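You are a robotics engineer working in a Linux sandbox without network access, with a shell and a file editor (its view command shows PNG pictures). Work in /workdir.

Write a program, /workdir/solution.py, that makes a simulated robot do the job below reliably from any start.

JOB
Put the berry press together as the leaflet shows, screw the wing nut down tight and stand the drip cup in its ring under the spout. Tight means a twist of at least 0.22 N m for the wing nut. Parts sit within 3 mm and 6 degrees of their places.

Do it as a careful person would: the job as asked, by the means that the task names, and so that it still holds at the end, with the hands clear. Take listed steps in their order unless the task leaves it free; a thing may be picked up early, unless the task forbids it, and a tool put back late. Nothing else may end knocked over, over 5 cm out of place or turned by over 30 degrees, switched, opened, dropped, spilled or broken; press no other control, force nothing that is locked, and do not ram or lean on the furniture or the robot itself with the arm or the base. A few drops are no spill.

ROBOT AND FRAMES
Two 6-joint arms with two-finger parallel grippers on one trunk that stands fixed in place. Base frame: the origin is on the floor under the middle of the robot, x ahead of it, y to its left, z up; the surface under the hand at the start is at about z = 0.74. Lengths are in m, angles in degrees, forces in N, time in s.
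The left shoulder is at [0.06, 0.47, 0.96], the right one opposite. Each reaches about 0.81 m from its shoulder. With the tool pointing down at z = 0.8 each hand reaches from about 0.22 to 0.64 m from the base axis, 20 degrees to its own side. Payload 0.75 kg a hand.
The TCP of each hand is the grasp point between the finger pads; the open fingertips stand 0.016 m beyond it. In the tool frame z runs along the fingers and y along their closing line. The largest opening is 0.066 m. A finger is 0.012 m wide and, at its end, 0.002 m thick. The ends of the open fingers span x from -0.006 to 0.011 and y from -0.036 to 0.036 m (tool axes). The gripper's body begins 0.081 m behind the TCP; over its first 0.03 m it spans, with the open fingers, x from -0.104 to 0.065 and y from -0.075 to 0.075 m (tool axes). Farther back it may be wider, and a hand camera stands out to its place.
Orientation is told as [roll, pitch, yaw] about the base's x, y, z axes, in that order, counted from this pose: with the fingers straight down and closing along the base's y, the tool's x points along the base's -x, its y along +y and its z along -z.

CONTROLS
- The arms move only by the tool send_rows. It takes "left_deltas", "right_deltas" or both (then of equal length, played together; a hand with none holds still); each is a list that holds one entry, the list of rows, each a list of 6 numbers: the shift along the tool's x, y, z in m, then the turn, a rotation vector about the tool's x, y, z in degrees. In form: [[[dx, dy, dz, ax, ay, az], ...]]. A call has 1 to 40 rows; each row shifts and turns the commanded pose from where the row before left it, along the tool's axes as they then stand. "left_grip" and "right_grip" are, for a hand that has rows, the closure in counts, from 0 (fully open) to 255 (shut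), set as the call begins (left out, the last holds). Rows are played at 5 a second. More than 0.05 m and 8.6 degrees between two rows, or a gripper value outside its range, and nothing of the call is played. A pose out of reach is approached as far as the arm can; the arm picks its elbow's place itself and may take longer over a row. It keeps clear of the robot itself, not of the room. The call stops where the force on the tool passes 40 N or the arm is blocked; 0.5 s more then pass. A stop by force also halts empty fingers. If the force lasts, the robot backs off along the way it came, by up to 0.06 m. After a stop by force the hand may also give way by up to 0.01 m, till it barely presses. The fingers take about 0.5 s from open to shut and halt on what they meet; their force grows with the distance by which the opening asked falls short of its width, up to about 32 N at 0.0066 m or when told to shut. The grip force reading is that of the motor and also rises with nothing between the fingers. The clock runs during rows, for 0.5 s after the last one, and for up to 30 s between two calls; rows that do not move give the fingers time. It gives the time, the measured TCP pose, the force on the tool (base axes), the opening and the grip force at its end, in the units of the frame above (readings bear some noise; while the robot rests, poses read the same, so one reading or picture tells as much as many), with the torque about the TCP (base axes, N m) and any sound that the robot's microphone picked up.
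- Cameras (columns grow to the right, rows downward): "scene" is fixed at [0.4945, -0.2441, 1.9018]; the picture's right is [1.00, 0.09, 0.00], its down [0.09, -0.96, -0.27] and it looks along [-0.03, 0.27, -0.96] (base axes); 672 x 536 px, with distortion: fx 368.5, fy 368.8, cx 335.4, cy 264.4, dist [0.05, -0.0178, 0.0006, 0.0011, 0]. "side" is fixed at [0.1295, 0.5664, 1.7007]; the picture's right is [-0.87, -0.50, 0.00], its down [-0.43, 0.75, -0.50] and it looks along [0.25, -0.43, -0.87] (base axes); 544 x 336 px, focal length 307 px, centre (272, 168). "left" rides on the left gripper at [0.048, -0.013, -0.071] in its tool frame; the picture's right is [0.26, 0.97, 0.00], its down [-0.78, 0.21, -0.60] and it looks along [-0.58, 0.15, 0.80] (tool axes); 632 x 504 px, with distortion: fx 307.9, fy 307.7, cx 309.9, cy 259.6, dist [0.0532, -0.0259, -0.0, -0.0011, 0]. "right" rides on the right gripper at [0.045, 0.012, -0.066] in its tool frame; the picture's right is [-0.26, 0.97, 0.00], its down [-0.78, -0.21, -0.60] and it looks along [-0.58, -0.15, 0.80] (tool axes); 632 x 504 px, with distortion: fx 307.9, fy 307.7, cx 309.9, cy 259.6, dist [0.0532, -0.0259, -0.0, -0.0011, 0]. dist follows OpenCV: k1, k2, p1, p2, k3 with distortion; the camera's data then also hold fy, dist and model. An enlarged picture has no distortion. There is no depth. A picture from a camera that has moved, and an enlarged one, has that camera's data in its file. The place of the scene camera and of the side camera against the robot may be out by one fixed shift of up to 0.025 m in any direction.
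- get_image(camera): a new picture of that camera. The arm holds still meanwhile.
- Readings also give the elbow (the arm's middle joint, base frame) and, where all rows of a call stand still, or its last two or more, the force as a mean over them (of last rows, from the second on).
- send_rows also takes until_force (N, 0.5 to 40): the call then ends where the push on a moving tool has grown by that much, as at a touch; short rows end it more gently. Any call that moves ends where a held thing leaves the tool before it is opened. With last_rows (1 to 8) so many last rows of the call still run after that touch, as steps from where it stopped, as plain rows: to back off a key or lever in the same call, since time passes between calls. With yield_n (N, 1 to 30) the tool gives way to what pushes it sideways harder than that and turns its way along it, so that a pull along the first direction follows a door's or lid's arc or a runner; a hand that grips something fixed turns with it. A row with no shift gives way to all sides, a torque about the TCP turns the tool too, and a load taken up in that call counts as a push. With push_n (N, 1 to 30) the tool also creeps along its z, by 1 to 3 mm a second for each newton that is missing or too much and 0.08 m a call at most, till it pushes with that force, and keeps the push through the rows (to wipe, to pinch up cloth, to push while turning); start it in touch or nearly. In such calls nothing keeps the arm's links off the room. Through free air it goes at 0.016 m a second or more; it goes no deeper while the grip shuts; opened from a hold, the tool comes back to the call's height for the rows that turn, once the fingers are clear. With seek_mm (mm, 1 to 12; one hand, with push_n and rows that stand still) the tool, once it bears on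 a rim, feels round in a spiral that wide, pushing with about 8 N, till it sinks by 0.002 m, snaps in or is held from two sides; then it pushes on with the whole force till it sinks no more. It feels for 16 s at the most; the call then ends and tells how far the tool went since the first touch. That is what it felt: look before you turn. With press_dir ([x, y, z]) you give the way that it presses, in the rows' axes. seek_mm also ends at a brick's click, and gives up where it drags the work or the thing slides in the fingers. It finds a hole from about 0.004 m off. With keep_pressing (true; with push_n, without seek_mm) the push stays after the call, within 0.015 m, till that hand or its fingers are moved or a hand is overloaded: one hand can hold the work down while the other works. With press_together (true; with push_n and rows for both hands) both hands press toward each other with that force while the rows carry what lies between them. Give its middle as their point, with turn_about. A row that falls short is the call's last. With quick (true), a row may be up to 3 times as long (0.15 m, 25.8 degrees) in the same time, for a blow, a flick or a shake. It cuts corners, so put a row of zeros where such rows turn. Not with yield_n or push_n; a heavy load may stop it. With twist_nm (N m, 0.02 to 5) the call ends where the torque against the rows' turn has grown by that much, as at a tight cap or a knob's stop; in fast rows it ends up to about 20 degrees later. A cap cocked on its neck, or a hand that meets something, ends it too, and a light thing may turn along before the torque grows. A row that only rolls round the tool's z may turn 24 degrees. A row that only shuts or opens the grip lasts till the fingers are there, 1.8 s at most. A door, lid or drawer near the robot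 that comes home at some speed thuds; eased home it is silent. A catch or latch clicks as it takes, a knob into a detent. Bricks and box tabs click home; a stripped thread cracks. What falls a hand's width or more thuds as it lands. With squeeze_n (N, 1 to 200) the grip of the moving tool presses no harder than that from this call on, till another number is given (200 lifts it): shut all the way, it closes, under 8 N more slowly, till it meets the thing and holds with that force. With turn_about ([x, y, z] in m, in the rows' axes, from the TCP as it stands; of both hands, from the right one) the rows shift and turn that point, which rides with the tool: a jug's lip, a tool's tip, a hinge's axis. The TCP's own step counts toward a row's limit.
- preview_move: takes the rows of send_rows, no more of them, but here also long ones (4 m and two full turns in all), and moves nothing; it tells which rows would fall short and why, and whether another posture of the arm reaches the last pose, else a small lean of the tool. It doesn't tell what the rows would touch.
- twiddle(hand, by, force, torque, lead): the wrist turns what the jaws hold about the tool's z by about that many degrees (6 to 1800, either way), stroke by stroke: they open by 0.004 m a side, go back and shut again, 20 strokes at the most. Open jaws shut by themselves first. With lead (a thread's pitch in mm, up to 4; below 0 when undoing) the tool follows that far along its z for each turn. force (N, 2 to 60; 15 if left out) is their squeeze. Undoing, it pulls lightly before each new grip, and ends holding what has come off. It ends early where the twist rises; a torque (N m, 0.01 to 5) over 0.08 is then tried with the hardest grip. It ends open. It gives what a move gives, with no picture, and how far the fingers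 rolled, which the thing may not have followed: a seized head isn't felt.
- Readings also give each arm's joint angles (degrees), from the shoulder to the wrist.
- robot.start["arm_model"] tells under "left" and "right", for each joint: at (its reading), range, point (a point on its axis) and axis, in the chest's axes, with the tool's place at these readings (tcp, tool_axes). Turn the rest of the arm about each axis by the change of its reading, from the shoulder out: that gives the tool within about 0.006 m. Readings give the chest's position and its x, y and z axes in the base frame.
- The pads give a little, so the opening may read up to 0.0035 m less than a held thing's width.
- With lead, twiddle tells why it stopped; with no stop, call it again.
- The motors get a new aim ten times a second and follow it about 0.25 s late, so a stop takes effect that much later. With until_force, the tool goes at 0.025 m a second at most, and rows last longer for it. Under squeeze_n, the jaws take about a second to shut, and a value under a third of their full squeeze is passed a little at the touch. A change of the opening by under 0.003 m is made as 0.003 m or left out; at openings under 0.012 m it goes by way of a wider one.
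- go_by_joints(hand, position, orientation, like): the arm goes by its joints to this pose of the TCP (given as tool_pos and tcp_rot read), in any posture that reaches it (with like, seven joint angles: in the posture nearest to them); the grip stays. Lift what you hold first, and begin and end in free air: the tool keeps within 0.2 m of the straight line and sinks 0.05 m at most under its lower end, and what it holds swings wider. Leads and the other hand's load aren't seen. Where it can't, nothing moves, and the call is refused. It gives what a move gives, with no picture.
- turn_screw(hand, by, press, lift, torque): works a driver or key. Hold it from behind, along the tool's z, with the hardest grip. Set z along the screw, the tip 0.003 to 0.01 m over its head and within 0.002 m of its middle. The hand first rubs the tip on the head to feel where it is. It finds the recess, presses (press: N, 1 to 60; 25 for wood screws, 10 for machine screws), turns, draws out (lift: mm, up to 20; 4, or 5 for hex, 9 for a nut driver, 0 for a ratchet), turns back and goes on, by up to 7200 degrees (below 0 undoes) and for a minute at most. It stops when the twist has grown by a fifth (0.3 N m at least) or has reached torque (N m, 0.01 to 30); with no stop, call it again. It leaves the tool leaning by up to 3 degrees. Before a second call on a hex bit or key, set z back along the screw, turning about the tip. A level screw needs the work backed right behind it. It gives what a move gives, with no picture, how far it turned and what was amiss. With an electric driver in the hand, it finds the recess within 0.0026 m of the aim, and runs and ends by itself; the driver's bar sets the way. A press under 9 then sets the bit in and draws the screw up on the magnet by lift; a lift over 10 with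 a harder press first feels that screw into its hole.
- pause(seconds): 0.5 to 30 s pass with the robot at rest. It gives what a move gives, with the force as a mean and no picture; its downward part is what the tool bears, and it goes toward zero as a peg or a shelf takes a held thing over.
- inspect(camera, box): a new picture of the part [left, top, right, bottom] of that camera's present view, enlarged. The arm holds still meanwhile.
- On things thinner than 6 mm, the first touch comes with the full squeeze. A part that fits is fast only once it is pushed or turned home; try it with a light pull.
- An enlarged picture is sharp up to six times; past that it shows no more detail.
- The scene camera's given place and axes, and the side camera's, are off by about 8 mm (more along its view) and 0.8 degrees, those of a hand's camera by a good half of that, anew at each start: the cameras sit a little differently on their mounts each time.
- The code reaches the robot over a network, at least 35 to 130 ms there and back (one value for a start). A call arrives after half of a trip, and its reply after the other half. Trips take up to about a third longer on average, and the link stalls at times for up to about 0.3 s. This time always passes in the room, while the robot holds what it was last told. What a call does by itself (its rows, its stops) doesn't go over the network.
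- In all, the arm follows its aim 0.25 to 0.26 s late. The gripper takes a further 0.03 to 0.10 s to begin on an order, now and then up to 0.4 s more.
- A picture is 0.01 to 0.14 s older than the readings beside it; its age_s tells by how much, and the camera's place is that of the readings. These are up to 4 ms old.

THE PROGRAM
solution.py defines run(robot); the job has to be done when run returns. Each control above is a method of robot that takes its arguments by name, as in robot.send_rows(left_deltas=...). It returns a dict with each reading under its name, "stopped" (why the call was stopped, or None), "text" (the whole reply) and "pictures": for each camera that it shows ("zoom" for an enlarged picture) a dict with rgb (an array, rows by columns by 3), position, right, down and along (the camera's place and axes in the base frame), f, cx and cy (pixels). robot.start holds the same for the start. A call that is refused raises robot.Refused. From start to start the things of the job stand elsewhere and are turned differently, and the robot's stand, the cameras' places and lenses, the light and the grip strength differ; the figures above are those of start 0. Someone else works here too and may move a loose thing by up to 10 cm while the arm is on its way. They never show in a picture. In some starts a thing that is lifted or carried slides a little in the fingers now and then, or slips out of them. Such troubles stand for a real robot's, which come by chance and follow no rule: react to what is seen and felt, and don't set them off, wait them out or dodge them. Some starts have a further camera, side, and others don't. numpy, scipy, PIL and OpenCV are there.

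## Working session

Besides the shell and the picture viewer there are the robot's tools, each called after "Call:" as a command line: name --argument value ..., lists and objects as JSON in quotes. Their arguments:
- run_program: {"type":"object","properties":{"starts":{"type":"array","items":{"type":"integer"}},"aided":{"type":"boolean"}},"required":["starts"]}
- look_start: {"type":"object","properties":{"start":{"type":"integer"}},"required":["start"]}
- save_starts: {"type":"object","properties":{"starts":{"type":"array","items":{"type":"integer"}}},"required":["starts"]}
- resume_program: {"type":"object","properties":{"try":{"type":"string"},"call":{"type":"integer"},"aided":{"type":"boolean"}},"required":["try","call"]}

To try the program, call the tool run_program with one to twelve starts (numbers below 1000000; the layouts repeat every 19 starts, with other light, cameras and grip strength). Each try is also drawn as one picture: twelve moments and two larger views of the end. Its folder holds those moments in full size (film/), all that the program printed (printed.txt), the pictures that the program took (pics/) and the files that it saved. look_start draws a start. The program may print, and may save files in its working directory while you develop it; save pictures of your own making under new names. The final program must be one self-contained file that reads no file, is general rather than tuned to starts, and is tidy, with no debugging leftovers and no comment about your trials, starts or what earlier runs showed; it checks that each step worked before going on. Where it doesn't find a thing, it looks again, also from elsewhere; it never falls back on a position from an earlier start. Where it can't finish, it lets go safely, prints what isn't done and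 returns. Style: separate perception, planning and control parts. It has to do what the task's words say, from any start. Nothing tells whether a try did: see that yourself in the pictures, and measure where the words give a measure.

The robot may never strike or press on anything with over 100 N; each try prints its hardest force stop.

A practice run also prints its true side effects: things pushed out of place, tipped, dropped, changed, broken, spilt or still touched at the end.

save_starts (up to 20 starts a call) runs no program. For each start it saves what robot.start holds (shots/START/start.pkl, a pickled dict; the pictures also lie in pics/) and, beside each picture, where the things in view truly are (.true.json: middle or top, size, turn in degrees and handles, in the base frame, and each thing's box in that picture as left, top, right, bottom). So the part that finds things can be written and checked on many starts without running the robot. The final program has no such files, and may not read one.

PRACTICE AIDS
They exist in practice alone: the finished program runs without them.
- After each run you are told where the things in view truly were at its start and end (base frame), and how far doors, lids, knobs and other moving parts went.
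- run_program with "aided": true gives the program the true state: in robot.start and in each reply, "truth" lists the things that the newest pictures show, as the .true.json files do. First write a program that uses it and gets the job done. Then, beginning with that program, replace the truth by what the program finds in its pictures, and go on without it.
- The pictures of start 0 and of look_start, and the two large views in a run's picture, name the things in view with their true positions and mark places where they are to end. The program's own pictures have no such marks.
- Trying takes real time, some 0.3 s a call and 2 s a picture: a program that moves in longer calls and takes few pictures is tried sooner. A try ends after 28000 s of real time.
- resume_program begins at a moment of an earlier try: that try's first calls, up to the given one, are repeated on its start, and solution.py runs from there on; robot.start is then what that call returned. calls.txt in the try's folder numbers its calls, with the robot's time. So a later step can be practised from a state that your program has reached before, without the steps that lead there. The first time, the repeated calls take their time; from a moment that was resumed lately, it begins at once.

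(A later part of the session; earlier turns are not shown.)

```bash
cd /workdir; cat src/50_arm.py src/40_goals.py; grep -n "def crank" -A48 src/42_planner.py
```

```text
# ======================================================================================
# Control: moving one arm
# ======================================================================================

class Arm:
    """Moves one arm along paths of true joint angles.

    The joints are soft and stick, so each motor is aimed a little ahead of its joint:
    by half its dead band toward where it is going, and by a learnt sag.
    """

    HALF_BAND = np.array([0.08, 0.75, 0.40, 0.25, 0.18, 0.22]) * DEG

    def __init__(self, robot, name):
        self.robot, self.name = robot, name
        self.kin = Kinematics(robot.start["arm_model"][name], robot.start["chest position"])
        self.calibration, self.limits = None, (self.kin.low + 1.7 * DEG, self.kin.high - 1.7 * DEG)
        self._note(robot.start)
        self.command, self.aim = self.read_pose, self.kin.solve(self.read_pose)
        self.camera = inverse(self.read_pose) @ camera_frame(robot.start["pictures"][name])
        self.sag, self.side, self.adrift = np.zeros(6), np.zeros(6), False
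        self.held, self.take, self.grasp = None, None, None

    def _note(self, reply):
        self.read_pose = tool_frame(reply[self.name + "_tool_pos"], reply[self.name + "_tcp_rot"])
        self.opening, self.force = reply[self.name + "_width"], np.array(reply[self.name + "_contact_force"])
        self.joint_readings = list(reply[self.name + "_joint angles"])

    @property
    def offsets(self):
        return np.zeros(6) if self.calibration is None else self.calibration.offsets[self.name]

    @property
    def q(self):
        fine = self.kin.solve(self.read_pose)
        return (self.kin.joints(self.joint_readings) if np.isnan(fine).any() else fine) + self.offsets

    @property
    def pose(self):
        return self.kin.forward(self.q)

    @property
    def aimed_q(self):
        return self.aim + self.offsets

    @property
    def aimed_pose(self):
        return self.kin.forward(self.aimed_q)

    @property
    def held_pose(self):
        return self.pose @ inverse(self.grasp)

    def _send(self, commands, rest, **options):
        rows = []
        for T in commands:
            step, self.command = inverse(self.command) @ T, T
            rows.append([*step[:3, 3].tolist(), *(turn_vector(step[:3, :3]) / DEG).tolist()])
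        rows += [[0.0] * 6] * rest
        for first in range(0, len(rows), 40):
            try:
                reply = self.robot.send_rows(**{self.name + "_deltas": [rows[first:first + 40]]}, **options)
            except self.robot.Refused as refusal:
                self._resync()
                raise Trouble(f"the {self.name} arm refused a move: {refusal}") from refusal
            self._note(reply)
            if reply["stopped"] or "out of reach" in reply["text"]:
                log("STOP", reply["text"][:400])  #D
                self._resync()
                raise Trouble(f"the {self.name} arm stopped: {reply['stopped'] or 'out of reach'}")

    def _resync(self):
        """Takes up the command from where the arm is, after it has not done what was sent."""
        self.command, self.aim = self.read_pose, self.q - self.offsets
        self.sag, self.side, self.adrift = np.zeros(6), np.zeros(6), True

    def anchor(self):
        """Makes the command exactly known again after a stop, by an absolute move on the spot in free air."""
        if self.adrift:
            angles = Rotation.from_matrix(self.command[:3, :3] @ TOOL_DOWN).as_euler("xyz", degrees=True)
            before = self.read_pose  #D
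            with contextlib.suppress(self.robot.Refused):
                self._note(self.robot.go_by_joints(hand=self.name, position=self.command[:3, 3].tolist(),
                                                   orientation=angles.tolist(), like=self.joint_readings))
                self.adrift = False
            log("anchor", rs(step_between(before, self.read_pose)), rs(step_between(self.command, self.read_pose)))  #D

    def follow(self, path, stride=30 * MM, free=True, rest=3):
        """Goes through a list of joint vectors, at most a stride for each row.

        In free air, unless folded up, the arm learns its sag from where it ends, and on a long way also shortly before.
        """
        path = np.asarray(path) - self.offsets
        if np.isnan(path).any():
            raise Trouble(f"the {self.name} arm cannot reach")
        rows = self._paced(self.aim, path, stride)
        if free and len(rows) * stride > 0.2:
            self._play(rows[:-3], free, rest)
            rows = self._paced(self.aim, rows[-3:], stride)
        self._play(rows, free, rest)

    def _play(self, rows, free, rest):
        commands, anchor = [], self.q - self.offsets if free else self.aim
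        for q in rows:
            going = np.abs(q - anchor) > 0.12 * DEG
            self.side, anchor = np.where(going, np.sign(q - anchor), self.side), np.where(going, q, anchor)
            commands.append(self.kin.forward(np.clip(q + self.sag + self.side * self.HALF_BAND, *self.limits)))
        self.aim = rows[-1]
        self._send(self._within_limits(commands), rest)
        if free:
            miss = self.aimed_q - self.q
            if np.linalg.norm(self.miss(self.aimed_pose, PAD)) > 14 * MM: log("  miss", self.name, r1(self.miss(self.aimed_pose, PAD)), r1(miss, 1 / DEG), r1(self.sag, 1 / DEG), r1(self.q, 1 / DEG, 0))  #D
            if np.linalg.norm(self.miss(self.aimed_pose, PAD)) > 55 * MM:
                self._resync()
                raise Trouble(f"the {self.name} arm did not get there")
            if self.kin.outreach(self.aim) > 0.18:
                self.sag = np.clip(self.sag + 0.7 * miss, -3.5 * DEG, 3.5 * DEG)

    def _paced(self, start, path, stride):
        """Joint vectors, one for each row, that start and end gently."""
        fine = [start]
        for q in path:
            count = int(np.abs(q - fine[-1]).max() / (3 * DEG)) + 1
            fine += list(np.linspace(fine[-1], q, count + 1)[1:])
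        fine = np.array(fine)
        places = np.array([self.kin.forward(q)[:3, 3] for q in fine])
        lengths = np.maximum(np.linalg.norm(np.diff(places, axis=0), axis=1),
                             np.abs(np.diff(fine, axis=0)).max(1) * 0.2) + 1e-9
        marks = np.r_[0, np.cumsum(lengths)]
        speeds = np.ones(math.ceil(marks[-1] / stride) + (marks[-1] > stride))
        speeds[[0, -1]] = 0.5
        wanted = np.cumsum(speeds) / speeds.sum() * marks[-1]
        return np.stack([np.interp(wanted, marks, joint) for joint in fine.T], 1)

    def _within_limits(self, commands):
        """Splits the steps that are longer than a row may be."""
        result = []
        for T in commands:
            last = result[-1] if result else self.command
            step = step_between(last, T)
            count = int(max(np.linalg.norm(step[:3]) / (48 * MM), np.linalg.norm(step[3:]) / (8.4 * DEG))) + 1
            result += [moved(last, step * (k + 1) / count) for k in range(count)]
        return result

    def straight(self, poses):
        """Whether the joints can follow a dense row of poses."""
        path = self.kin.solve(np.array(poses))
        return np.all(np.abs(np.diff(path, axis=0)) < 30 * DEG) and self.kin.margin(path[1:]).min() > -2 * DEG

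    def through(self, poses, stride=12 * MM, free=True, rest=3):
        """Goes on straight lines through the poses."""
        fine = [self.aimed_pose]
        for T in poses:
            fine += between(fine[-1], T, 8 * MM)
        if not self.straight(fine):
            raise Trouble(f"the {self.name} arm cannot reach")
        self.follow(self.kin.solve(np.array(fine[1:])), stride, free, rest)

    def miss(self, T, point):
        """How far a point that rides with the tool is from where it would be at pose T."""
        return apply(self.pose, point) - apply(T, point)

    def friction(self):
        """Feels in free air what the joints add to the force reading: its mean, and its swing with the way of moving."""
        start, forces = self.aimed_pose, []
        outward = unit((start[:3, 3] - self.kin.shoulder) * [1, 1, 0])
        for distance in (-12, 3, 9, -5, -11):
            self.through([shifted(start, distance * MM * outward)], free=False)
            forces.append(self.force)
        log("friction", r1(forces, 1))  #D
        return np.mean(forces[1:], axis=0), (np.sum(forces[3:], axis=0) - np.sum(forces[1:3], axis=0)) / 4

    def is_caught(self):
        """Whether something holds the hand well off its aim."""
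        return np.linalg.norm(self.miss(self.aimed_pose, PAD)) > 8 * MM and np.linalg.norm(self.force) > 15

    def has_part(self):
        return self.held is not None and self.opening > max(self.take.width - 5 * MM, 0.5 * MM)

    def holding_at(self, seat, height=0.0):
        """The tool's pose that holds the part at a height over a seat."""
        return shifted(seat, height * Z) @ self.grasp

    def height_over(self, seat):
        return self.held_pose[2, 3] - seat[2, 3]

    def lower(self, seat, bottom, stride=4 * MM):
        """Lowers the held part step by step toward a height over a seat, till something bears it.

        Returns the height that it has reached. The lightly held cup may slide in the fingers rather than stall the hand.
        """
        aimed, unloaded = (self.aimed_pose @ inverse(self.grasp) - seat)[2, 3], self.force[2]
        for height in np.linspace(aimed, bottom, max(1, math.ceil((aimed - bottom) / stride)) + 1)[1:]:
            before = self.height_over(seat)
            self.through([self.holding_at(seat, height)], stride / 2, free=False)
            lag, load = self.height_over(seat) - height, self.force[2] - unloaded
            stalled = before - self.height_over(seat) < 0.3 * stride
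            sliding = self.held.kind is CUP and lag > 3.5 * MM and load > 7.5
            log("   lower", r1([height, lag]), round(load, 1))  #D
            if lag > 11 * MM or sliding or stalled and (lag > 6 * MM or lag > 2.5 * MM and load > 6):
                break
        return self.height_over(seat)

    def set_opening(self, opening):
        counts = int(np.clip(round(255 * (1 - opening / FULL_OPENING)), 0, 255))
        self._send([], 3, **{self.name + "_grip": counts})

    def close(self, kind, width):
        """Shuts the fingers on a part, the last millimetres gently. The thin cup is held lightly."""
        self.set_opening(width + 4 * MM)
        self._send([], 7, squeeze_n=12 if kind is CUP else 200, **{self.name + "_grip": 255})

    def release(self, hold):
        """Opens the fingers and withdraws them the way that a hold has room for."""
        self.held = None
        self.set_opening(hold.opening)
        self.through([shifted(self.aimed_pose, APPROACH * hold.room)], free=False)
# ======================================================================================
# Planning: where the parts go
# ======================================================================================

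class Goal:
    """A place for a part: its seat, and the height over the seat at which it first meets a rim.

    approach leads from free air to just over that rim, in mm along the seat's x and above the rim.
    Free spots, where a part is left only for a while, have no name.
    """

    def __init__(self, name, kind, seat, entry=0.0, approach=((0, 22), (0, 19), (0, 11))):
        self.name, self.kind, self.seat, self.entry = name, kind, seat, entry
        self.approach = [out * MM * seat[:3, 0] + (entry + up * MM) * Z for out, up in approach]
        self.in_press, self.part, self.doubtful = name is not None, None, False
        self.turns = WASHER.turns if kind is NUT and self.in_press else kind.turns

    def way(self):
        """The displacements from its seat that the part goes through."""
        return [frame(shift) for shift in (self.approach[0] + 8 * MM * Z, *self.approach, Z * self.entry / 2)]


class Crank:
    """The circle on which the shut fingertips push a wing of the nut round, with the tool's axes kept as they are.

    Slanted fingers meet the wing behind their tips, at the contact, and go higher where they lean over the hub.
    """

    RADIUS, LEVEL = 35 * MM, 12 * MM

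    def __init__(self, hand, axes):
        self.hand, self.axes, self.slant = hand, axes, axes[:, 2] * [1, 1, 0]
        self.contact = FINGERTIP - (11 * self.slant + 4.8 * np.linalg.norm(self.slant) * Z) @ axes * MM

    def point(self, foot, angle):
        """The place of the contact at an angle round the nut, whose foot is at the given point."""
        outward = np.array([math.cos(angle), math.sin(angle), 0])
        return foot + self.RADIUS * outward + (self.LEVEL + 4.5 * MM * self.slant @ outward) * Z

    def tool(self, foot, angle):
        return frame(self.point(foot, angle) - self.axes @ self.contact, self.axes)


def free_spot(kind, seat):
    return Goal(None, kind, seat, approach=((0, 42), (0, 22), (0, 14)))


def leaflet_goals(press):
    """The steps of the leaflet, in order. The goals within one step may be met in any order."""
    def on_spindle(name, kind, height):
        return Goal(name, kind, press @ upright((0, 0, height)), SPINDLE_TOP - height)

    pockets = [press @ upright((0, 0, 0), k * math.pi / 4) @ upright((POCKET_RADIUS, 0, DISH_FLOOR)) for k in range(8)]
    hub = DISH_FLOOR + SIEVE.height
    stack = hub + PLATE.height + SPACER.height * np.arange(3)
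    return [[on_spindle("sieve disc", SIEVE, DISH_FLOOR)],
            [Goal(f"stave {k + 1}", STAVE, seat, POCKET_TOP - DISH_FLOOR, ((10, 22), (0, 19), (0, 11)))
             for k, seat in enumerate(pockets)],
            [Goal("hoop", HOOP, press @ upright((0, 0, DISH_FLOOR + SHOULDER)), STAVE.height - SHOULDER,
                  ((0, 69), (0, 19), (0, 11)))],
            [on_spindle("press plate", PLATE, hub)],
            [on_spindle("lower spacer block", SPACER, stack[0])],
            [on_spindle("upper spacer block", SPACER, stack[1])],
            [on_spindle("thrust washer", WASHER, stack[2])],
            [on_spindle("wing nut", NUT, THREAD_START)],
            [Goal("drip cup", CUP, press @ upright((RING_X, 0, RING_FLOOR)), 5 * MM, ((22, 25), (22, 7), (0, 7)))]]
432:    def crank(self, foot):
433-        """The most upright way for a hand to crank the nut."""
434-        choices = []
435-        for (hand, kin), tilt, azimuth, roll in itertools.product(self.kinematics.items(), range(0, 55, 5), (-15, 0, 15),
436-                                                                  (0, 180)):
437-            facing = math.atan2(*(foot - kin.shoulder)[1::-1]) + azimuth * DEG
438-            crank = Crank(hand, turn(Z * facing) @ turn(-Y * tilt * DEG) @ turn(Z * roll * DEG) @ TOOL_DOWN)
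439-            tools = np.array([crank.tool(foot + Z * up * MM, angle * DEG) for up in (-14, 40) for angle in range(0, 360, 30)])
440-            cost = posture_cost(kin, tools).max() + ((tilt + 9 * (roll > 0)) / 40) ** 2 + abs(azimuth) / 100
441-            choices.append((cost, crank))
442-        cost, crank = min(choices, key=lambda pair: pair[0])
443-        if cost == NEVER:
444-            raise Trouble("no hand can reach round the wing nut")
445-        return crank
446-
447-    def stand_off(self, arm, take):
448-        """Joint angles for a pose well back from a take, with the part in view and a clear way to it."""
449-        tool, items, choices = take.tool(take.pose), self.obstacles(), []
450-        near, righting = shifted(tool, APPROACH * take.room), turn_vector(turn_between(tool[:3, 2], -Z))
451-        for share, back, up in itertools.product((0, 0.3, 0.55), (100, 75, 130, 50), (10, 40, 70)):
452-            T = shifted(backed(turned_about(tool, apply(tool, PAD), share * righting), back * MM), up * MM * Z)
453-            way, sight = between(near, T, 20 * MM), apply(inverse(T @ arm.camera), take.site.middle)
454-            if (posture_cost(self.kinematics[arm.name], np.array(way)).max() < NEVER and arm.straight([near] + way)
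455-                    and angle_between(sight, Z) < 31 * DEG):
456-                gaps = clearance(*hand_at(way, take.opening), items, enough=25 * MM)
457-                cost = share + abs(back + up - 115) / 100 + (25 - gaps[-1] / MM) / 10 + max(5 - gaps.min() / MM, 0) / 2
458-                choices.append((cost, T))
459-        return arm.kin.solve(min(choices, key=lambda pair: pair[0], default=(0, near))[1])
460-
461-    def line_gap(self, arm, T, opening):
462-        """The least gap that a hand keeps on the straight way to a pose, past its first millimetres."""
463-        way = between(arm.aimed_pose, T, 10 * MM)
464-        if not arm.straight([arm.aimed_pose] + way):
465-            return -NEVER
466-        return clearance(*hand_at(way, opening), self.obstacles([arm.held]), enough=20 * MM).min()
467-
468-    def way_out(self, arm):
469-        """A pose a little way off, to which a hand can withdraw from among things; None if there is no need or way."""
470-        T = arm.aimed_pose
471-        if self.line_gap(arm, T, arm.opening) >= 20 * MM:
472-            return None
473-        ends = [shifted(T, 45 * MM * unit(Z * up - T[:3, 2] * (1 - up))) for up in (0, 0.5, 1)]
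474-        gaps = [self.line_gap(arm, end, arm.opening) for end in ends]
475-        return ends[np.argmax(gaps)] if max(gaps) > -NEVER else None
476-
477-    def route(self, arm, target):
478-        """Joint vectors that take an arm to the target's, high over the table and clear of everything.
479-
480-        A held part is given room to swivel in the fingers.
```

```bash
cd /workdir; cat src/38_eyes.py src/20_models.py
```

```text
class Eyes:
    """Takes pictures and keeps the world up to date."""

    def __init__(self, robot):
        self.robot, self.world = robot, None
        self.tints = {hand: white_point(robot.start["pictures"][hand]["rgb"]) for hand in HANDS}
        self.scene_used, self.blind = None, {}

    def overhead(self):
        """A sharp view of the whole table, joined from enlarged pictures of the scene camera."""
        wide = self.robot.get_image(camera="scene")["pictures"]["scene"]
        whole = View(wide, 1)
        pixels = whole.project(np.array(list(itertools.product((0.18, 0.84), (-0.8, 0.8), (TABLE_Z, TABLE_Z + 0.08)))))
        full = np.array([whole.width, whole.height])
        size = full // 3.5
        low, high = np.clip(pixels.min(0), 0, full - size), np.clip(pixels.max(0), size, full)
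        counts = np.ceil((high - low - 8) / (size - 8)).astype(int)
        corners = itertools.product(*(np.linspace(low[k], high[k] - size[k], counts[k]) for k in range(2)))
        tiles = [self.robot.inspect(camera="scene", box=[int(value) for value in (*corner, *(corner + size))])
                 ["pictures"]["zoom"] for corner in np.floor(list(corners))]
        picture = overhead_picture(wide, tiles)
        return View(picture, white_point(picture["rgb"][250:750, 400:1700]))

    def survey(self, wanted=None):
        """Finds the press and the fixtures at first, and every time the parts that are not yet in place.

        If no part of a wanted kind is plain to see, one of an odd colour or a doubtful one will do.
        """
        view = self.overhead()
        if self.world is None:
            pictures = [picture for name, picture in self.robot.start["pictures"].items() if name != "scene"]
            calibration = find_press(view, [View(picture, white_point(picture["rgb"])) for picture in pictures])
            if calibration is None:
                raise Trouble("the press is not to be seen")
            self.world = World(calibration)
        if not self.world.fixtures:
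            find_fixtures(view, self.world)
        view.T = self.world.calibration.scene
        earlier = [part for part in self.world.parts if not part.placed]
        self.world.parts = [part for part in self.world.parts if part.placed]
        if self.scene_used is not None:
            self.follow_press(view)
        detect_all(view, self.world)
        log("recall", len(self.world.parts), [k.name for k in KINDS if self.world.lacks(k)])  #D
        self.world.recall(earlier)
        for look, least in ((view, 0.5), (view.lenient(), 0.58), (view, 0.42)):
            if wanted is not None and not self.world.loose(wanted):
                detect(look, self.world, wanted, lying=True, least=least)
        if self.scene_used is None:
            self.world.note_extent()
            self.world.note_extent(bare_table(view, self.world))
        self.scene_used = view.T
        log("survey", [(part.kind.name[:6], round(float(part.merit), 2)) for part in self.world.parts if not part.placed and part.merit < 0.7], len(self.world.parts))  #D
        snap("survey", view, [(item.shape, item.T) for item in self.world.fixtures + self.world.parts])  #D

    def search(self, arm, kind):
        """Looks for a kind of part with a hand's camera."""
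        view = self.hand_view(arm)
        view.usable = ~self.blind[arm.name]
        for look in (view, view.lenient()):
            if not self.world.loose(kind):
                detect(look, self.world, kind, lying=True, least=0.6)
        snap("search", view, [(item.shape, item.T) for item in self.world.loose(kind)])  #D

    def follow_press(self, view):
        """Finds the press again in an overhead view, as it may have been pushed."""
        T, others = self.world.press, self.world.sights([self.world.press_item])
        poses = [T @ upright((0, 0, 0), yaw * DEG) for yaw in range(-15, 16, 3)]
        cov = spread((10 * MM, 10 * MM, 0.1 * MM), (0.02 * DEG, 0.02 * DEG, 5 * DEG))
        for _, start in slide_search(view, PRESS, poses, 45 * MM, resolution=400)[:1]:
            fit = refine(view, PRESS, T, cov, others, start, reach=10)
            step = step_between(T, fit.T)
            log("follow", round(fit.quality, 2), rs(step))  #D
            if fit.quality > 0.55 and (np.linalg.norm(step[:3]) > 2 * MM or abs(step[5]) > 1 * DEG):
                self.world.move_press(fit.T)

    def settle_survey(self):
        """Moves what the survey found by what has since been learnt of the scene camera's place."""
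        change = self.world.calibration.scene @ inverse(self.scene_used)
        for item in self.world.fixtures + self.world.parts:
            shift = apply(change, item.T[:3, 3]) - item.T[:3, 3]
            item.T = moved(item.T, np.r_[shift[:2], 0, 0, 0, heading(change)])
        self.world.extent = apply(change, np.insert(self.world.extent, 2, TABLE_Z, axis=1))[:, :2]

    def hand_view(self, arm):
        picture = self.robot.get_image(camera=arm.name)["pictures"][arm.name]
        DBG["pic"] = picture  #D
        return View(picture, exposed_white(picture["rgb"], self.tints[arm.name]), arm.pose @ arm.camera)

    def hiding(self, arm, without=()):
        """What may hide something from a hand's camera."""
        own = [(fingers(round(arm.opening / MM)), arm.pose)]
        if arm.held is not None and arm.held not in without:
            own.append((arm.held.shape, arm.held_pose))
        return own + self.world.sights([*without, arm.held])

    def learn_mount(self, arm, views):
        """Corrects the place of a hand's camera by the outline of the open fingers, which are dark in all views."""
        level = np.clip(np.max([view.rgb.mean(2) for view in views], axis=0), 0.33, 0.75) - 0.25
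        self.blind[arm.name] = cv2.dilate(np.uint8(level < 0.2), np.ones((9, 9))) > 0
        view = copy.copy(views[0])
        view.rgb, view.T = np.dstack([level] * 3), arm.camera
        cov = spread_about(np.eye(4), view.eye, spread((5 * MM, 5 * MM, 8 * MM), 0.5 * DEG, view.T[:3, :3]))
        shape, fit = fingers(round(arm.opening / MM)), Fit(np.eye(4), cov)
        for reach in (30, 30, 12):
            fit = refine(view, shape, np.eye(4), cov, start=fit.T, reach=reach)
        log("mount", arm.name, round(fit.quality, 2), rs(step_between(np.eye(4), fit.T)))  #D
        if fit.quality > 0.6:
            arm.camera = inverse(fit.T) @ arm.camera

    def see_press(self, arm, view, radius=0.0):
        """The press as it appears to this arm now."""
        T, others = self.world.press, self.hiding(arm, [self.world.press_item])
        cov, start = self.world.calibration.doubt(arm, T), T
        if radius:
            for _, start in slide_search(view, PRESS, [T], radius, others, resolution=400):
                start = refine(view, PRESS, T, cov, others, start, reach=25).T
        fit = refine(view, PRESS, T, cov, others, start)
        log("press", round(fit.quality, 2), round(fit.seen, 2), rs(step_between(T, fit.T)), r1(fit.sigma()[:3], d=2))  #D
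        return fit

    def calibrate(self, arm, view):
        """Learns the arm's errors from a look at the press."""
        view.T = arm.pose @ arm.camera
        fit = self.see_press(arm, view, 45 * MM)
        snap("calibrate", view, [(PRESS, fit.T)], self.hiding(arm, [self.world.press_item]))  #D
        if fit.quality > 0.5:
            self.world.calibration.learn(arm, fit, self.world.press)
        return fit.quality > 0.5

    def see_item(self, arm, view, item, hops=9):
        """The best fit of a thing on the table near where it is thought to be."""
        others, fits = self.hiding(arm, [item]), []
        shift, lean, radius = (1.5 * MM, 2 * DEG, 6 * MM) if item.fresh else (4 * MM, 6 * DEG, 26 * MM)
        for guess in [self.world.levelled(item.kind, item.T)] + ([] if item.fresh else self.other_leans(item)):
            slope = 0.4 * DEG + min(lean, 0.5 * angle_between(guess[:3, 2], Z))
            own = spread_about(guess, apply(guess, item.shape.middle), spread(shift, (slope, slope, 4 * DEG)))
            cov = self.world.calibration.doubt(arm, guess, own)
            for _, start in slide_search(view, item.shape, [guess], radius, others, resolution=600):
                fits.append(thorough_fit(view, item.shape, guess, cov, others, start, 6 * MM * view.scale(item.middle), hops))
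        return best_of(fits, Fit(item.T, None))

    def other_leans(self, item):
        """Poses that the scene camera can hardly tell from the one it gave."""
        up, eye = item.T[:3, 2], self.world.calibration.scene[:3, 3]
        lean = angle_between(up, Z)
        if item.kind is None or lean < 8 * DEG:
            return []
        leans = np.array([45, 60, 75, 90]) * DEG if lean > 30 * DEG else [0.0]
        return [self.world.rest(item.kind, turned_about(item.T, item.middle, unit(np.cross(Z, up)) * (other - lean)), eye)
                for other in leans]

    def see_part(self, arm, part, neighbours=False):
        """Measures a loose part from close by, and if asked the things round it."""
        view = self.hand_view(arm)
        keep("part", raw=view.raw, pic={k:x for k,x in DBG['pic'].items() if k!='rgb'}, VT=view.T, tint=self.tints[arm.name], opening=arm.opening, pose=arm.pose, T=part.T, kind=part.kind.name, truth=DBG["truth"]) if DBG.get("keep") else 0  #D
        fit = self.see_item(arm, view, part)
        log("see", part.kind.name, round(fit.quality, 2), round(fit.seen, 2), rs(step_between(part.T, fit.T)))  #D
        snap(f"see {fit.quality:.2f}", view, [(part.shape, fit.T)], self.hiding(arm, [part]))  #D
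        if fit.merit < 0.42:
            self.world.letdowns.append(part)
            raise Trouble(f"the {part.kind.name} is not where it was")
        part.T, part.fresh = fit.T, True
        for item in self.world.fixtures + self.world.parts if neighbours else ():
            if item is not part and not item.placed and item.distance(part.middle[None])[0] < 90 * MM:
                fit = self.see_item(arm, view, item, hops=1)
                if fit.quality > 0.6 and fit.seen > (0.5 if item.kind else 0.2):
                    item.T = fit.T

    def see_held(self, arm, view):
        """Measures how the part sits in the fingers, where it may have swivelled; tells whether it can be made out."""
        part, T, pad = arm.held, arm.held_pose, apply(arm.pose, PAD)
        others = self.hiding(arm, [part])
        view = view.lenient() if part.kind is HOOP else view  # The hoop mirrors the colours round it.

        def fitted(guess, shift, swing, handicap, hops=12):
            own = spread((shift, 0.7 * MM, shift), (1.5 * DEG, swing, 1.5 * DEG), arm.pose[:3, :3])
            fit = thorough_fit(view, part.shape, guess, spread_about(guess, pad, own), others, hops=hops)
            fit.merit -= handicap
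            return fit

        fit = best_of([fitted(T, 1.5 * MM, 2 * DEG, 0.0), fitted(T, 5 * MM, 9 * DEG, 0.05)])
        if fit.quality < 0.5:
            guesses = [turned_about(T, pad, arm.pose[:3, 1] * angle * DEG) for angle in range(-96, 97, 8)]
            far = best_of([fitted(guess, 4 * MM, 4 * DEG, 0.0, 1) for guess in guesses])
            fit = best_of([fit, fitted(far.T, 3 * MM, 3 * DEG, 0.12)])
        log("held", round(fit.quality, 2), round(fit.support, 2), rs(step_between(inverse(arm.grasp), inverse(arm.pose) @ fit.T)), r1(fit.sigma()[:3], d=2))  #D
        if fit.quality > 0.45:
            arm.grasp = inverse(fit.T) @ arm.pose
        return fit.quality > 0.45

    def see_nut(self, arm, nut, press_fits):
        """The wing nut on the spindle as it appears to this arm. It may have turned and sunk.

        Little of the press shows from so near, so its fits are gathered and the best of them counts.
        """
        view = self.hand_view(arm)
        press_fits.append(self.see_press(arm, view))
        press, others = best_of(press_fits).T, self.hiding(arm, [nut])
        height = (inverse(self.world.press) @ nut.T)[2, 3]
        poses = [press @ upright((0, 0, height), yaw * DEG) for yaw in range(0, 180, 5)]
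        cov, fits = spread((1.2 * MM, 1.2 * MM, 4 * MM), (1 * DEG, 1 * DEG, 5 * DEG)), []
        for _, start in slide_search(view, nut.shape, poses, 4 * MM, others, resolution=900)[:3]:
            fits.append(thorough_fit(view, nut.shape, frame(poses[0][:3, 3], start[:3, :3]), cov, others, start, hops=6))
        fit = best_of(fits, Fit(nut.T, cov))
        log("nut", round(fit.quality, 2), round(fit.seen, 2), rs(step_between(np.eye(4), inverse(press) @ fit.T)), round(heading(fit.T) / DEG, 1), r1(fit.sigma()[:3], d=2), true_of(NUT, nut.middle))  #D
        snap(f"nut {fit.quality:.2f}", view, [(PRESS, press), (nut.shape, fit.T)], self.hiding(arm, [nut, self.world.press_item]))  #D
        keep("nut", raw=view.raw, pic={k:x for k,x in DBG['pic'].items() if k!='rgb'}, VT=view.T, tint=self.tints[arm.name], opening=arm.opening, pose=arm.pose, T=nut.T, press=press, truth=DBG["truth"]) if DBG.get("keep") else 0  #D
        if fit.merit < 0.4:
            raise Trouble("the wing nut is not to be seen on the spindle")
        nut.T = self.world.press @ inverse(press) @ fit.T
        return fit.T

    def see_seated(self, arm, part):
        """The seat of a built-in part as it appears to this arm, and the step from it to the part if that is seen."""
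        view = self.hand_view(arm)
        press = self.see_press(arm, view)
        seat = press.T @ inverse(self.world.press) @ part.T
        cov = spread(2 * MM, 4 * DEG) if part.kind is CUP else spread(0.8 * MM, 1 * DEG)
        fit = thorough_fit(view, part.shape, seat, cov, self.hiding(arm, [part]), hops=3)
        step = step_between(seat, fit.T)
        log("seated", round(fit.quality, 2), round(fit.support, 2), round(fit.seen, 2), rs(step))  #D
        check_truth(None, part, "seated")  #D
        snap(f"seated {fit.quality:.2f}", view, [(PRESS, press.T), (part.shape, fit.T)], self.hiding(arm, [part, self.world.press_item]))  #D
        return seat, step if fit.quality > 0.45 else None
# ======================================================================================
# Models of the press, its parts and the gripper (sizes in mm, as the cameras see them)
# ======================================================================================

# The press frame lies on the table under the spindle, with x toward the spout.
POCKET_RADIUS, POCKET_TOP, DISH_FLOOR = 55 * MM, 88.3 * MM, 74 * MM
SPINDLE_TOP, RING_X, RING_FLOOR = 206.4 * MM, 132.8 * MM, 19.5 * MM
THREAD_START, STACK_TOP, PITCH = 198 * MM, 186 * MM, 2 * MM  # the way of the nut
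SHOULDER = 60 * MM  # the height on a stave at which the hoop rests


def press_shape():
    red = [tube(85.5, 89.6, 79.3, 93)] + [box((88, 111.3), ys, (72.1, 85.8)) for ys in ((11.2, 13.8), (-13.8, -11.2))]
    for k in range(8):
        red += [box(xs, ys, (73, 88.3), k * math.pi / 4)
                for xs, ys in (((44.65, 47.75), (-19.3, 19.3)), ((62.25, 65.35), (-19.3, 19.3)),
                               ((47.75, 62.25), (16.2, 19.3)), ((47.75, 62.25), (-19.3, -16.2)))]
    steel = [tube(0, 7.9, 119, 204), tube(0, 6.5, 202, 206.4), tube(28.1, 31.6, 17.8, 22.8, 132.8)]
    hidden = [tube(0, 85.5, 70, 74), tube(0, 8, 74, 120), box((80, 111), (-11, 11), (71, 73))]

    def keep(p):
        at_spout = (p[:, 0] > 80) & (p[:, 0] < 91) & (np.abs(p[:, 1]) < 16)
        return ~at_spout & (np.abs(p[:, 2] - 119) > 1) & (np.abs(p[:, 2] - 204) > 0.1)

    return Shape({"red": red, "steel": steel, "wood": [box((-104.1, 178.8), (-104, 104), (0, 17.8))], None: hidden},
                 4 * MM, keep)


PRESS = press_shape()
PRESS_BULK = Shape({None: [box((-104, 179), (-104, 104), (0, 18)), tube(0, 66, 18, 70), tube(0, 89, 68, 74),
                           tube(85, 90, 70, 93), tube(44.5, 68, 70, 88), box((85, 112), (-14, 14), (70, 86)),
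                           tube(0, 8, 70, 206), tube(28, 31.6, 18, 23, 132.8)]})
PRESS_BODY = Shape({None: PRESS_BULK.solids[1:-1]})
RACK = Shape({"tray": [box((-127.5, 127.5), (-160.7, 160.7), (0, 8))]
              + [box((-75.3, 75.3), (y - 4, y + 4), (8, 18)) for y in (43.7, 113.5)]
              + [box((x - 20.6, x + 20.6), (y - 11.8, y + 11.8), (8, 20))
                 for x in (-93.4, -31.1, 31.1, 93.4) for y in (-55.7, -125.9)]}, 6 * MM)
TRAY = Shape({"tray": [box((-124.7, 124.7), (-160.9, 160.9), (0, 8))], None: [tube(0, 13, 8, 16, 87, 5)]}, 6 * MM)
LEAFLET = Shape({"paper": [Block(np.array([(x, y + back, z) for x in (-210, 210) for y, z in ((0, 1), (150, 261))
                                           for back in (0, 4)]) * MM)],
                 None: [box((-210, 210), (4, 190), (0, 3))]}, 8 * MM, lambda p: p[:, 2] < 130)


def stave_shape():
    def block(*levels):
        return Block(np.array([(x * a, y * b, z) for a, b, z in levels for x in (-1, 1) for y in (-1, 1)]) * MM)
    return Shape({"wood": [block((6, 15, 0), (7, 16, 1.1), (7, 16, 60)),
                           block((3.05, 16, 59), (3.05, 16, 75), (1.05, 14, 78))]}, 2 * MM)


def barred(colour, ring, xs, half_width, zs):
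    """A ring with two opposite bars along x."""
    bars = [box(np.multiply(xs, side), (-half_width, half_width), zs) for side in (-1, 1)]
    return Shape({colour: [ring] + bars}, 2.5 * MM)


def circle(radius, z, count=12):
    angles = np.linspace(0, 2 * math.pi, count, endpoint=False)
    return np.c_[radius * np.cos(angles), radius * np.sin(angles), np.full(count, z)]


class Kind:
    """A sort of part. Its frame lies in the middle of its foot, with z up as it is built in.

    pinches lists where the finger pads may take it: (point in mm, closing direction in
    degrees or None for any, width in mm, extra cost). bore is the radius in mm of the hole at its
    top, by which it can be dragged. fold is its symmetry about z, 0 if round. leans are the ways
    in which it may lie.
    """

    def __init__(self, name, count, fold, shape, pinches, bore=0.0, leans=()):
        self.name, self.count, self.fold, self.shape, self.pinches = name, count, fold, shape, pinches
        self.turns = np.array([upright((0, 0, 0), yaw * DEG) for yaw in range(0, 360, 180 if fold else 15)])
        self.postures = [[turn(Z * yaw * DEG) for yaw in (range(0, 180, 12) if fold else [0])]]
        self.postures += [[turn(Z * yaw * DEG) @ turn(lean * DEG) for yaw in range(0, 360, 12)] for lean in leans]
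        self.height = shape.corners[:, 2].max()
        self.hooks = circle((bore - 5) * MM, self.height, 12 if bore else 0)
        self.radius = np.hypot(*shape.corners[:, :2].T).max()
        self.colour = shape.colours[0]
        self.points = np.vstack([shape.corners] + [solid.edges(9 * MM)[:, :3] for solid in shape.solids])


SIEVE = Kind("sieve disc", 1, 0, Shape({"steel": [tube(0, 42, 2.9, 3), tube(8.4, 13, 2.95, 22)]}, 2.5 * MM),
             [((0, 0, 15), None, 26, 0)], 8.4)
STAVE = Kind("stave", 8, 2, stave_shape(),
             [((0, 0, 52), 0, 14, 0), ((0, 0, 36), 0, 14, 0.3), ((0, 0, 72), 0, 6, 0.6), ((0, 0, 12), 0, 14, 1.5),
              ((0, 0, 50), 90, 32, 1.0), ((0, 0, 32), 90, 32, 1.3), ((0, 0, 12), 90, 32, 1.8), ((0, 0, 68), 90, 32, 2.0)],
             leans=(90 * Y, 70 * Y, 50 * Y, 90 * X, 68 * X))
HOOP = Kind("hoop", 1, 2, barred("steel", tube(60.8, 64.5, 0, 13.6), (63, 87.7), 5.8, (1, 12.8)),
            [((x, 0, 8), 90, 12, 0) for x in (77, -77)]
            + [(turn(Z * yaw * DEG) @ (62.6, 0, 8), yaw, 3.7, 2.0) for yaw in (45, 90, 135, 225, 270, 315)])
LUGS = Shape({"steel": HOOP.shape.solids[1:]}, 2.5 * MM, lambda p: np.abs(p[:, 0]) > 66)
PLATE = Kind("press plate", 1, 0, Shape({"wood": [tube(0, 44, 0, 14), tube(8.5, 17, 13, 60)]}, 2.5 * MM),
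             [((0, 0, 50), None, 34, 0)], 8.5)
SPACER = Kind("spacer block", 2, 0, Shape({"brown": [tube(9, 25, 0, 11)]}, 2 * MM), [((0, 0, 8.5), None, 50, 0)], 9)
WASHER = Kind("thrust washer", 1, 0, Shape({"brass": [tube(8.8, 18, 0, 8)]}, 2 * MM), [((0, 0, 7), None, 36, 0)], 8.8)
NUT = Kind("wing nut", 1, 2, barred("black", tube(8.4, 16, 0, 24), (14, 45), 5.1, (7.7, 22.5)),
           [((0, 0, 15), 90 + askew, 32, (askew / 50) ** 2) for askew in (0, 15, -15, 30, -30, 42, -42)]
           + [((x, 0, 15), 90, 10.2, 1.0) for x in (33, -33)], 8.4)
CUP = Kind("drip cup", 1, 0, Shape({"pale": [tube(23.8, 27, 1.8, 33.5), tube(0, 25, 0, 3)]}, 2.5 * MM),
           [((0, 0, 24), None, 54, 0), ((25.4, 0, 29), 0, 3.2, 5.0)])
KINDS = (SIEVE, STAVE, HOOP, PLATE, SPACER, WASHER, NUT, CUP)

# The gripper, in the tool frame. PAD is the middle of the patch that holds a part.
PAD, FINGERTIP = np.array([3.5, 0, 9]) * MM, np.array([3.6, 0, 16]) * MM
FULL_OPENING, FOREARM_RADIUS = 66 * MM, 38 * MM
BULGES = np.array([(53, 0, -82), (-104, 0, -116), (0, 66, -88), (0, -66, -88)]) * MM


def finger_blocks(opening, side):
    """The wedge at the end of a finger and the thick part behind it."""
    def block(*levels):
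        return Block(np.array([(x, side * (opening / MM / 2 + y), z) for xs, ys, z in levels
                               for x in xs for y in ys]) * MM)
    knee = ((-19.9, 18.9), (5.1, 24.5), -36)
    return block(((-1.2, 8.5), (0, 1.7), 16), knee), block(knee, ((-27, 29), (6, 26.5), -44), ((-27, 29), (7, 26.5), -74))


@functools.lru_cache(maxsize=64)
def fingers(opening_mm):
    """Both fingers at an opening, for finding them in a picture and for what they hide."""
    wedges, stems = zip(*(finger_blocks(opening_mm * MM, side) for side in (-1, 1)))
    return Shape({"black": list(wedges), None: list(stems)}, 1.5 * MM, lambda p: p[:, 2] > -22)


@functools.lru_cache(maxsize=256)
def hand_balls(opening_mm):
    """Balls that stand for the whole hand in clearance checks: middles and radii."""
    def lattice(xs, ys, zs, radius):
        return [(*point, radius) for point in itertools.product(xs, ys, zs)]

    balls = []
    for z in (16, 12, 7, 1, -6, -14, -23, -33, -44, -56, -68):
        x0, x1, y0, y1 = (np.interp(-z, (-16, 36, 46, 74), values) for values in
                          ((-1.2, -19.9, -27, -27), (8.5, 18.9, 28, 28), (0, 5.1, 6, 7), (1.7, 24.5, 26, 26)))
        radius = (16 - z) * 0.05
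        ys = np.linspace(y0 + radius / 2, y1 - radius / 2, 2 if z > -10 else 3) + opening_mm / 2
        balls += lattice(np.linspace(x0 + radius / 2, x1 - radius / 2, 3 if z > -10 else 5), [*ys, *-ys], [z], radius)
    balls += lattice((-11, 11), np.linspace(-66, 66, 10), (-88,), 18)
    balls += lattice((-22, 22), (-12, 12), (-100, -122), 20)
    balls += lattice((34, 53), (-12, 12), (-82,), 17)
    balls += lattice((-58, -78, -98), (-12, 12), (-122,), 26)
    balls += lattice((0,), (0,), (-150, -175, -200), 42)
    balls = np.array(balls) * MM
    return balls[:, :3], balls[:, 3]
```

```bash
cd /workdir; cat dev/tw4.py; python3 dev/tw4.py 043 048 049 051 2>&1 | tail -30; grep -n "draw\|] nut\|friction" runs/051_start64/log.txt | tail -32 | cut -c1-200
```

```text
import sys; sys.path.insert(0,'dev')
from core import *
R=pickle.load(open('dev/tw.pkl','rb'))
curve=lambda d:np.interp(-d,[-3,5,9,13,17,20,23.5,25.5,28,32,45],[0.03,.1,.14,.19,.24,.29,.39,.49,.62,.85,1.6])
rows=[]
for r in R:
    N,D=r['N'],np.array([d for d in r['D'] if len(d)>=11]); Fr=r['Fr'][-1]
    bias=Fr[1:].mean(0); swing=(Fr[3:].sum(0)-Fr[1:3].sum(0))/4
    diff=(N[-1][8]-N[0][8]+90)%180-90
    a=D[-1,0]*DEG; rad=D[-1,2]*MM; F=bias-D[-1,5:8]
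    w=a+wrap(N[-1][8]*DEG-a+20*DEG,math.pi)-20*DEG
    u=np.array([math.cos(w),math.sin(w),0]); n=np.array([math.sin(w),-math.cos(w),0])
    cr=Crank('left',r['axes']); A=r['axes']
    tool=frame(np.array([rad*math.cos(a),rad*math.sin(a),D[-1,3]*MM])-A@cr.contact,A)
    pts=[]
    for z in np.arange(16,-15,-1.):
        s=(16-z)/52
        for x in (-1.2-18.7*s,8.5+10.4*s):
            for y in (-1,1): pts.append((x,y*(1.7+22.8*s),z))
    P=apply(tool,np.array(pts)*MM); P=P[(P[:,2]<22.5*MM)&(P[:,2]>7.7*MM)]
    c=P[np.argmax(P@n)]; ah=unit(np.array([c[1],-c[0],0])); lev=np.hypot(c[0],c[1])
    est=lev*(F@ah-abs(swing@ah))
    rows.append((r['name'],r['hand'][0],round(angle_between(A[:,2],-Z)/DEG),int(D[-1,0]),round((a-w)/DEG),'c u/n/z',r1([c@u,c@n,c[2]],d=0),'F n/u/z',r1([F@n,F@u,F[2]],1,0),'sw',r1([swing@n,swing@u],1,0),'est',D[-1,4],round(est,2),'diff',round(diff),'T',round(curve(diff),2)))
for x in sorted(rows,key=lambda x:x[3]): print(*x)
048_start56 l 30 -130 18 c u/n/z [29.0, -6.0, 22.0] F n/u/z [30.0, 6.0, -4.0] sw [-18.0, -3.0] est 0.45 0.38 diff -28 T 0.64
049_start55 r 20 -129 19 c u/n/z [28.0, -5.0, 22.0] F n/u/z [19.0, -18.0, -15.0] sw [3.0, -14.0] est 0.41 0.43 diff -28 T 0.61
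048_start53 r 20 -128 19 c u/n/z [27.0, -5.0, 22.0] F n/u/z [16.0, -6.0, -17.0] sw [3.0, -13.0] est 0.43 0.38 diff -26 T 0.52
030_start41 l 15 -125 34 c u/n/z [24.0, -11.0, 22.0] F n/u/z [26.0, 10.0, 1.0] sw [-15.0, -5.0] est 0.44 0.34 diff -24 T 0.42
049_start61 l 15 -125 21 c u/n/z [29.0, -6.0, 22.0] F n/u/z [27.0, 8.0, -1.0] sw [-14.0, -3.0] est 0.5 0.42 diff -26 T 0.53
037_start31 l 15 -124 21 c u/n/z [33.0, -8.0, 22.0] F n/u/z [24.0, 6.0, -1.0] sw [-13.0, -3.0] est 0.44 0.38 diff -26 T 0.54
048_start52 l 15 -122 23 c u/n/z [26.0, -6.0, 22.0] F n/u/z [24.0, 8.0, -5.0] sw [-12.0, -2.0] est 0.44 0.35 diff -24 T 0.39
029_start33 l 15 -112 31 c u/n/z [22.0, -8.0, 22.0] F n/u/z [28.0, 8.0, 2.0] sw [-14.0, -3.0] est 0.46 0.33 diff -22 T 0.34
030_start38 l 30 -110 26 c u/n/z [47.0, -14.0, 22.0] F n/u/z [26.0, 6.0, -6.0] sw [-15.0, 1.0] est 0.58 0.6 diff -30 T 0.72
043_start50 l 15 -110 31 c u/n/z [22.0, -9.0, 22.0] F n/u/z [26.0, 9.0, 1.0] sw [-13.0, -2.0] est 0.47 0.34 diff -22 T 0.34
037_start42 l 15 -109 33 c u/n/z [21.0, -10.0, 22.0] F n/u/z [25.0, 10.0, -0.0] sw [-14.0, -2.0] est 0.43 0.31 diff -22 T 0.36
032_start27 l 45 -103 48 c u/n/z [22.0, -21.0, 22.0] F n/u/z [23.0, 9.0, -7.0] sw [-13.0, -4.0] est 0.41 0.32 diff -15 T 0.21
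030_start24 l 0 -55 26 c u/n/z [31.0, -5.0, 22.0] F n/u/z [20.0, -1.0, -2.0] sw [-10.0, 9.0] est 0.4 0.33 diff -36 T 1.08
043_start48 l 15 -46 31 c u/n/z [29.0, -9.0, 22.0] F n/u/z [16.0, -0.0, -5.0] sw [-8.0, 11.0] est 0.44 0.32 diff -33 T 0.88
037_start43 l 5 -40 24 c u/n/z [31.0, -5.0, 22.0] F n/u/z [17.0, -5.0, -1.0] sw [-7.0, 12.0] est 0.42 0.33 diff -21 T 0.31
051_start62 l 0 -40 23 c u/n/z [30.0, -4.0, 22.0] F n/u/z [15.0, 1.0, -12.0] sw [-7.0, 12.0] est 0.45 0.3 diff -17 T 0.24
029_start35 l 0 -27 21 c u/n/z [31.0, -5.0, 22.0] F n/u/z [9.0, 13.0, -1.0] sw [-3.0, 13.0] est 0.45 0.32 diff -19 T 0.27
051_start73 l 0 -26 22 c u/n/z [30.0, -5.0, 22.0] F n/u/z [13.0, 4.0, -3.0] sw [-3.0, 13.0] est 0.43 0.4 diff -21 T 0.31
029_start23 l 15 19 21 c u/n/z [39.0, -4.0, 22.0] F n/u/z [17.0, 20.0, -2.0] sw [9.0, 10.0] est 0.43 0.36 diff -61 T 1.6
048_start57 l 30 21 19 c u/n/z [42.0, -5.0, 22.0] F n/u/z [24.0, 16.0, -2.0] sw [13.0, 10.0] est 0.57 0.52 diff -43 T 1.47
034_start30 r 15 23 30 c u/n/z [32.0, -8.0, 22.0] F n/u/z [21.0, 1.0, -4.0] sw [-10.0, 9.0] est 0.54 0.45 diff -22 T 0.35
043_start49 r 10 25 30 c u/n/z [30.0, -7.0, 22.0] F n/u/z [21.0, -2.0, -2.0] sw [-11.0, 10.0] est 0.44 0.36 diff -20 T 0.29
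043_start46 l 45 26 10 c u/n/z [51.0, 2.0, 16.0] F n/u/z [27.0, 11.0, -1.0] sw [15.0, 8.0] est 0.61 0.63 diff -29 T 0.67
051_start65 l 45 28 18 c u/n/z [47.0, -4.0, 17.0] F n/u/z [29.0, 18.0, -3.0] sw [15.0, 10.0] est 0.71 0.7 diff -32 T 0.87
048_start58 l 30 36 19 c u/n/z [47.0, -6.0, 14.0] F n/u/z [26.0, 10.0, -0.0] sw [16.0, 7.0] est 0.48 0.47 diff -27 T 0.57
034_start36 r 20 42 32 c u/n/z [29.0, -9.0, 22.0] F n/u/z [17.0, -5.0, 1.0] sw [-8.0, 12.0] est 0.42 0.33 diff -18 T 0.26
051_start64 r 20 54 27 c u/n/z [30.0, -8.0, 22.0] F n/u/z [10.0, 5.0, -5.0] sw [-7.0, 13.0] est 0.41 0.25 diff -18 T 0.26
032_start26 r 25 59 32 c u/n/z [29.0, -11.0, 22.0] F n/u/z [11.0, 6.0, -6.0] sw [-7.0, 13.0] est 0.42 0.34 diff -18 T 0.26
032_start47 r 20 59 28 c u/n/z [30.0, -11.0, 22.0] F n/u/z [13.0, 9.0, -5.0] sw [-4.0, 15.0] est 0.46 0.43 diff -29 T 0.68
037_start45 r 25 59 29 c u/n/z [30.0, -10.0, 22.0] F n/u/z [12.0, 4.0, -12.0] sw [-6.0, 14.0] est 0.41 0.35 diff -14 T 0.2
457:[991 c700]   draw -92 127 [37.3, 11.1] twist -0.05 [8.3, 8.2, 0.4] [3.7, 0.2, 3.8]
458:[992 c701]   draw -103 138 [37.8, 10.9] twist -0.04 [7.7, 8.6, -0.2] [3.1, -0.7, 4.2]
459:[994 c702]   draw -111 147 [36.9, 10.6] twist -0.0 [7.5, 7.4, -0.2] [4.3, -1.2, 4.4]
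460:[995 c703]   draw -120 156 [36.6, 10.3] twist 0.03 [7.8, 7.9, 0.9] [5.0, -1.7, 4.6]
461:[997 c704]   draw -129 165 [36.4, 10.4] twist 0.02 [6.6, 6.5, -0.3] [6.0, -2.5, 5.0]
462:[999 c705]   draw -141 177 [35.1, 10.5] twist -0.01 [-3.7, -6.9, -0.1] [6.1, -0.7, 5.5]
463:[1001 c706]   draw -153 190 [38.0, 8.8] twist -0.08 [-3.6, -6.1, 0.7] [3.4, -0.9, 4.3]
464:[1003 c707]   draw -162 199 [36.6, 8.8] twist -0.04 [-3.8, -8.0, -0.9] [4.2, -1.6, 3.9]
465:[1006 c708]   draw -173 211 [37.8, 8.2] twist -0.03 [-4.0, -9.4, -1.1] [2.7, -0.9, 2.9]
466:[1008 c709]   draw 177 222 [37.7, 8.7] twist -0.06 [-5.0, -9.1, -0.7] [2.0, -1.1, 2.6]
467:[1010 c710]   draw 164 235 [38.8, 8.5] twist -0.1 [-5.2, -8.5, -1.7] [0.5, 0.9, 1.8]
468:[1012 c711]   draw 155 245 [39.0, 9.7] twist -0.12 [-5.5, -8.2, -1.5] [-1.2, 1.0, 2.2]
469:[1014 c712]   draw 146 255 [38.2, 9.5] twist -0.1 [-6.0, -8.7, -1.4] [-2.1, 0.8, 1.7]
470:[1016 c713]   draw 135 267 [37.2, 10.6] twist -0.08 [-6.4, -8.9, -1.8] [-1.7, 1.2, 2.3]
471:[1018 c714]   draw 125 277 [37.2, 10.9] twist -0.05 [-6.6, -9.7, -1.8] [-2.2, 1.6, 2.5]
472:[1019 c715]   draw 116 287 [37.1, 10.9] twist -0.06 [-6.6, -9.4, -1.6] [-2.9, 1.6, 2.5]
473:[1021 c716]   draw 106 298 [37.7, 11.2] twist -0.04 [-7.0, -9.2, -1.5] [-3.3, 2.6, 2.7]
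474:[1023 c717]   draw 97 307 [37.7, 11.2] twist -0.08 [-6.0, -7.8, -1.2] [-4.2, 3.3, 2.7]
475:[1025 c718]   draw 88 318 [37.6, 11.9] twist -0.05 [-6.4, -6.4, -0.5] [-4.5, 4.0, 3.3]
476:[1028 c719]   draw 79 327 [37.0, 11.5] twist 0.03 [-8.4, -9.4, -0.3] [-5.5, 4.3, 3.1]
477:[1030 c720]   draw 72 334 [37.3, 11.5] twist -0.01 [-7.0, -9.0, -1.8] [-7.0, 5.6, 3.1]
478:[1032 c721]   draw 69 338 [38.3, 11.3] twist 0.07 [-9.8, -10.6, -1.1] [-10.6, 9.0, 2.9]
479:[1034 c722]   draw 68 338 [38.2, 11.6] twist 0.06 [-6.7, -3.3, 1.8] [-15.6, 12.7, 3.0]
480:[1035 c723]   draw 63 344 [37.9, 11.7] twist 0.15 [-11.1, -8.1, -1.9] [-18.3, 15.0, 3.1]
481:[1037 c724]   draw 62 345 [38.0, 11.8] twist 0.18 [-11.6, -7.6, -0.7] [-22.3, 18.8, 3.2]
482:[1038 c725]   draw 60 347 [37.6, 12.0] twist 0.2 [-10.6, -4.6, 0.0] [-26.1, 22.0, 3.5]
483:[1040 c726]   draw 59 348 [37.6, 11.8] twist 0.21 [-3.8, 6.8, 5.3] [-30.0, 25.7, 3.5]
484:[1041 c727]   draw 58 350 [37.5, 12.1] twist 0.26 [-4.7, 7.1, 5.0] [-33.9, 29.4, 3.9]
485:[1043 c728]   draw 56 351 [37.5, 12.2] twist 0.31 [-7.4, 4.9, 3.3] [-37.8, 33.3, 4.2]
486:[1045 c729]   draw 55 353 [37.1, 12.1] twist 0.36 [-7.8, 6.4, 5.5] [-41.8, 37.0, 4.5]
487:[1046 c730]   draw 54 354 [36.9, 12.2] twist 0.41 [-8.3, 7.7, 4.1] [-46.0, 40.9, 4.9]
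489:[1050 c733] nut 0.73 0.43 [-1.1, -0.2, 186.7]mm [-0.4, 1.1, 117.1]deg 27.0 [0.26, 0.27, 0.36] None
```

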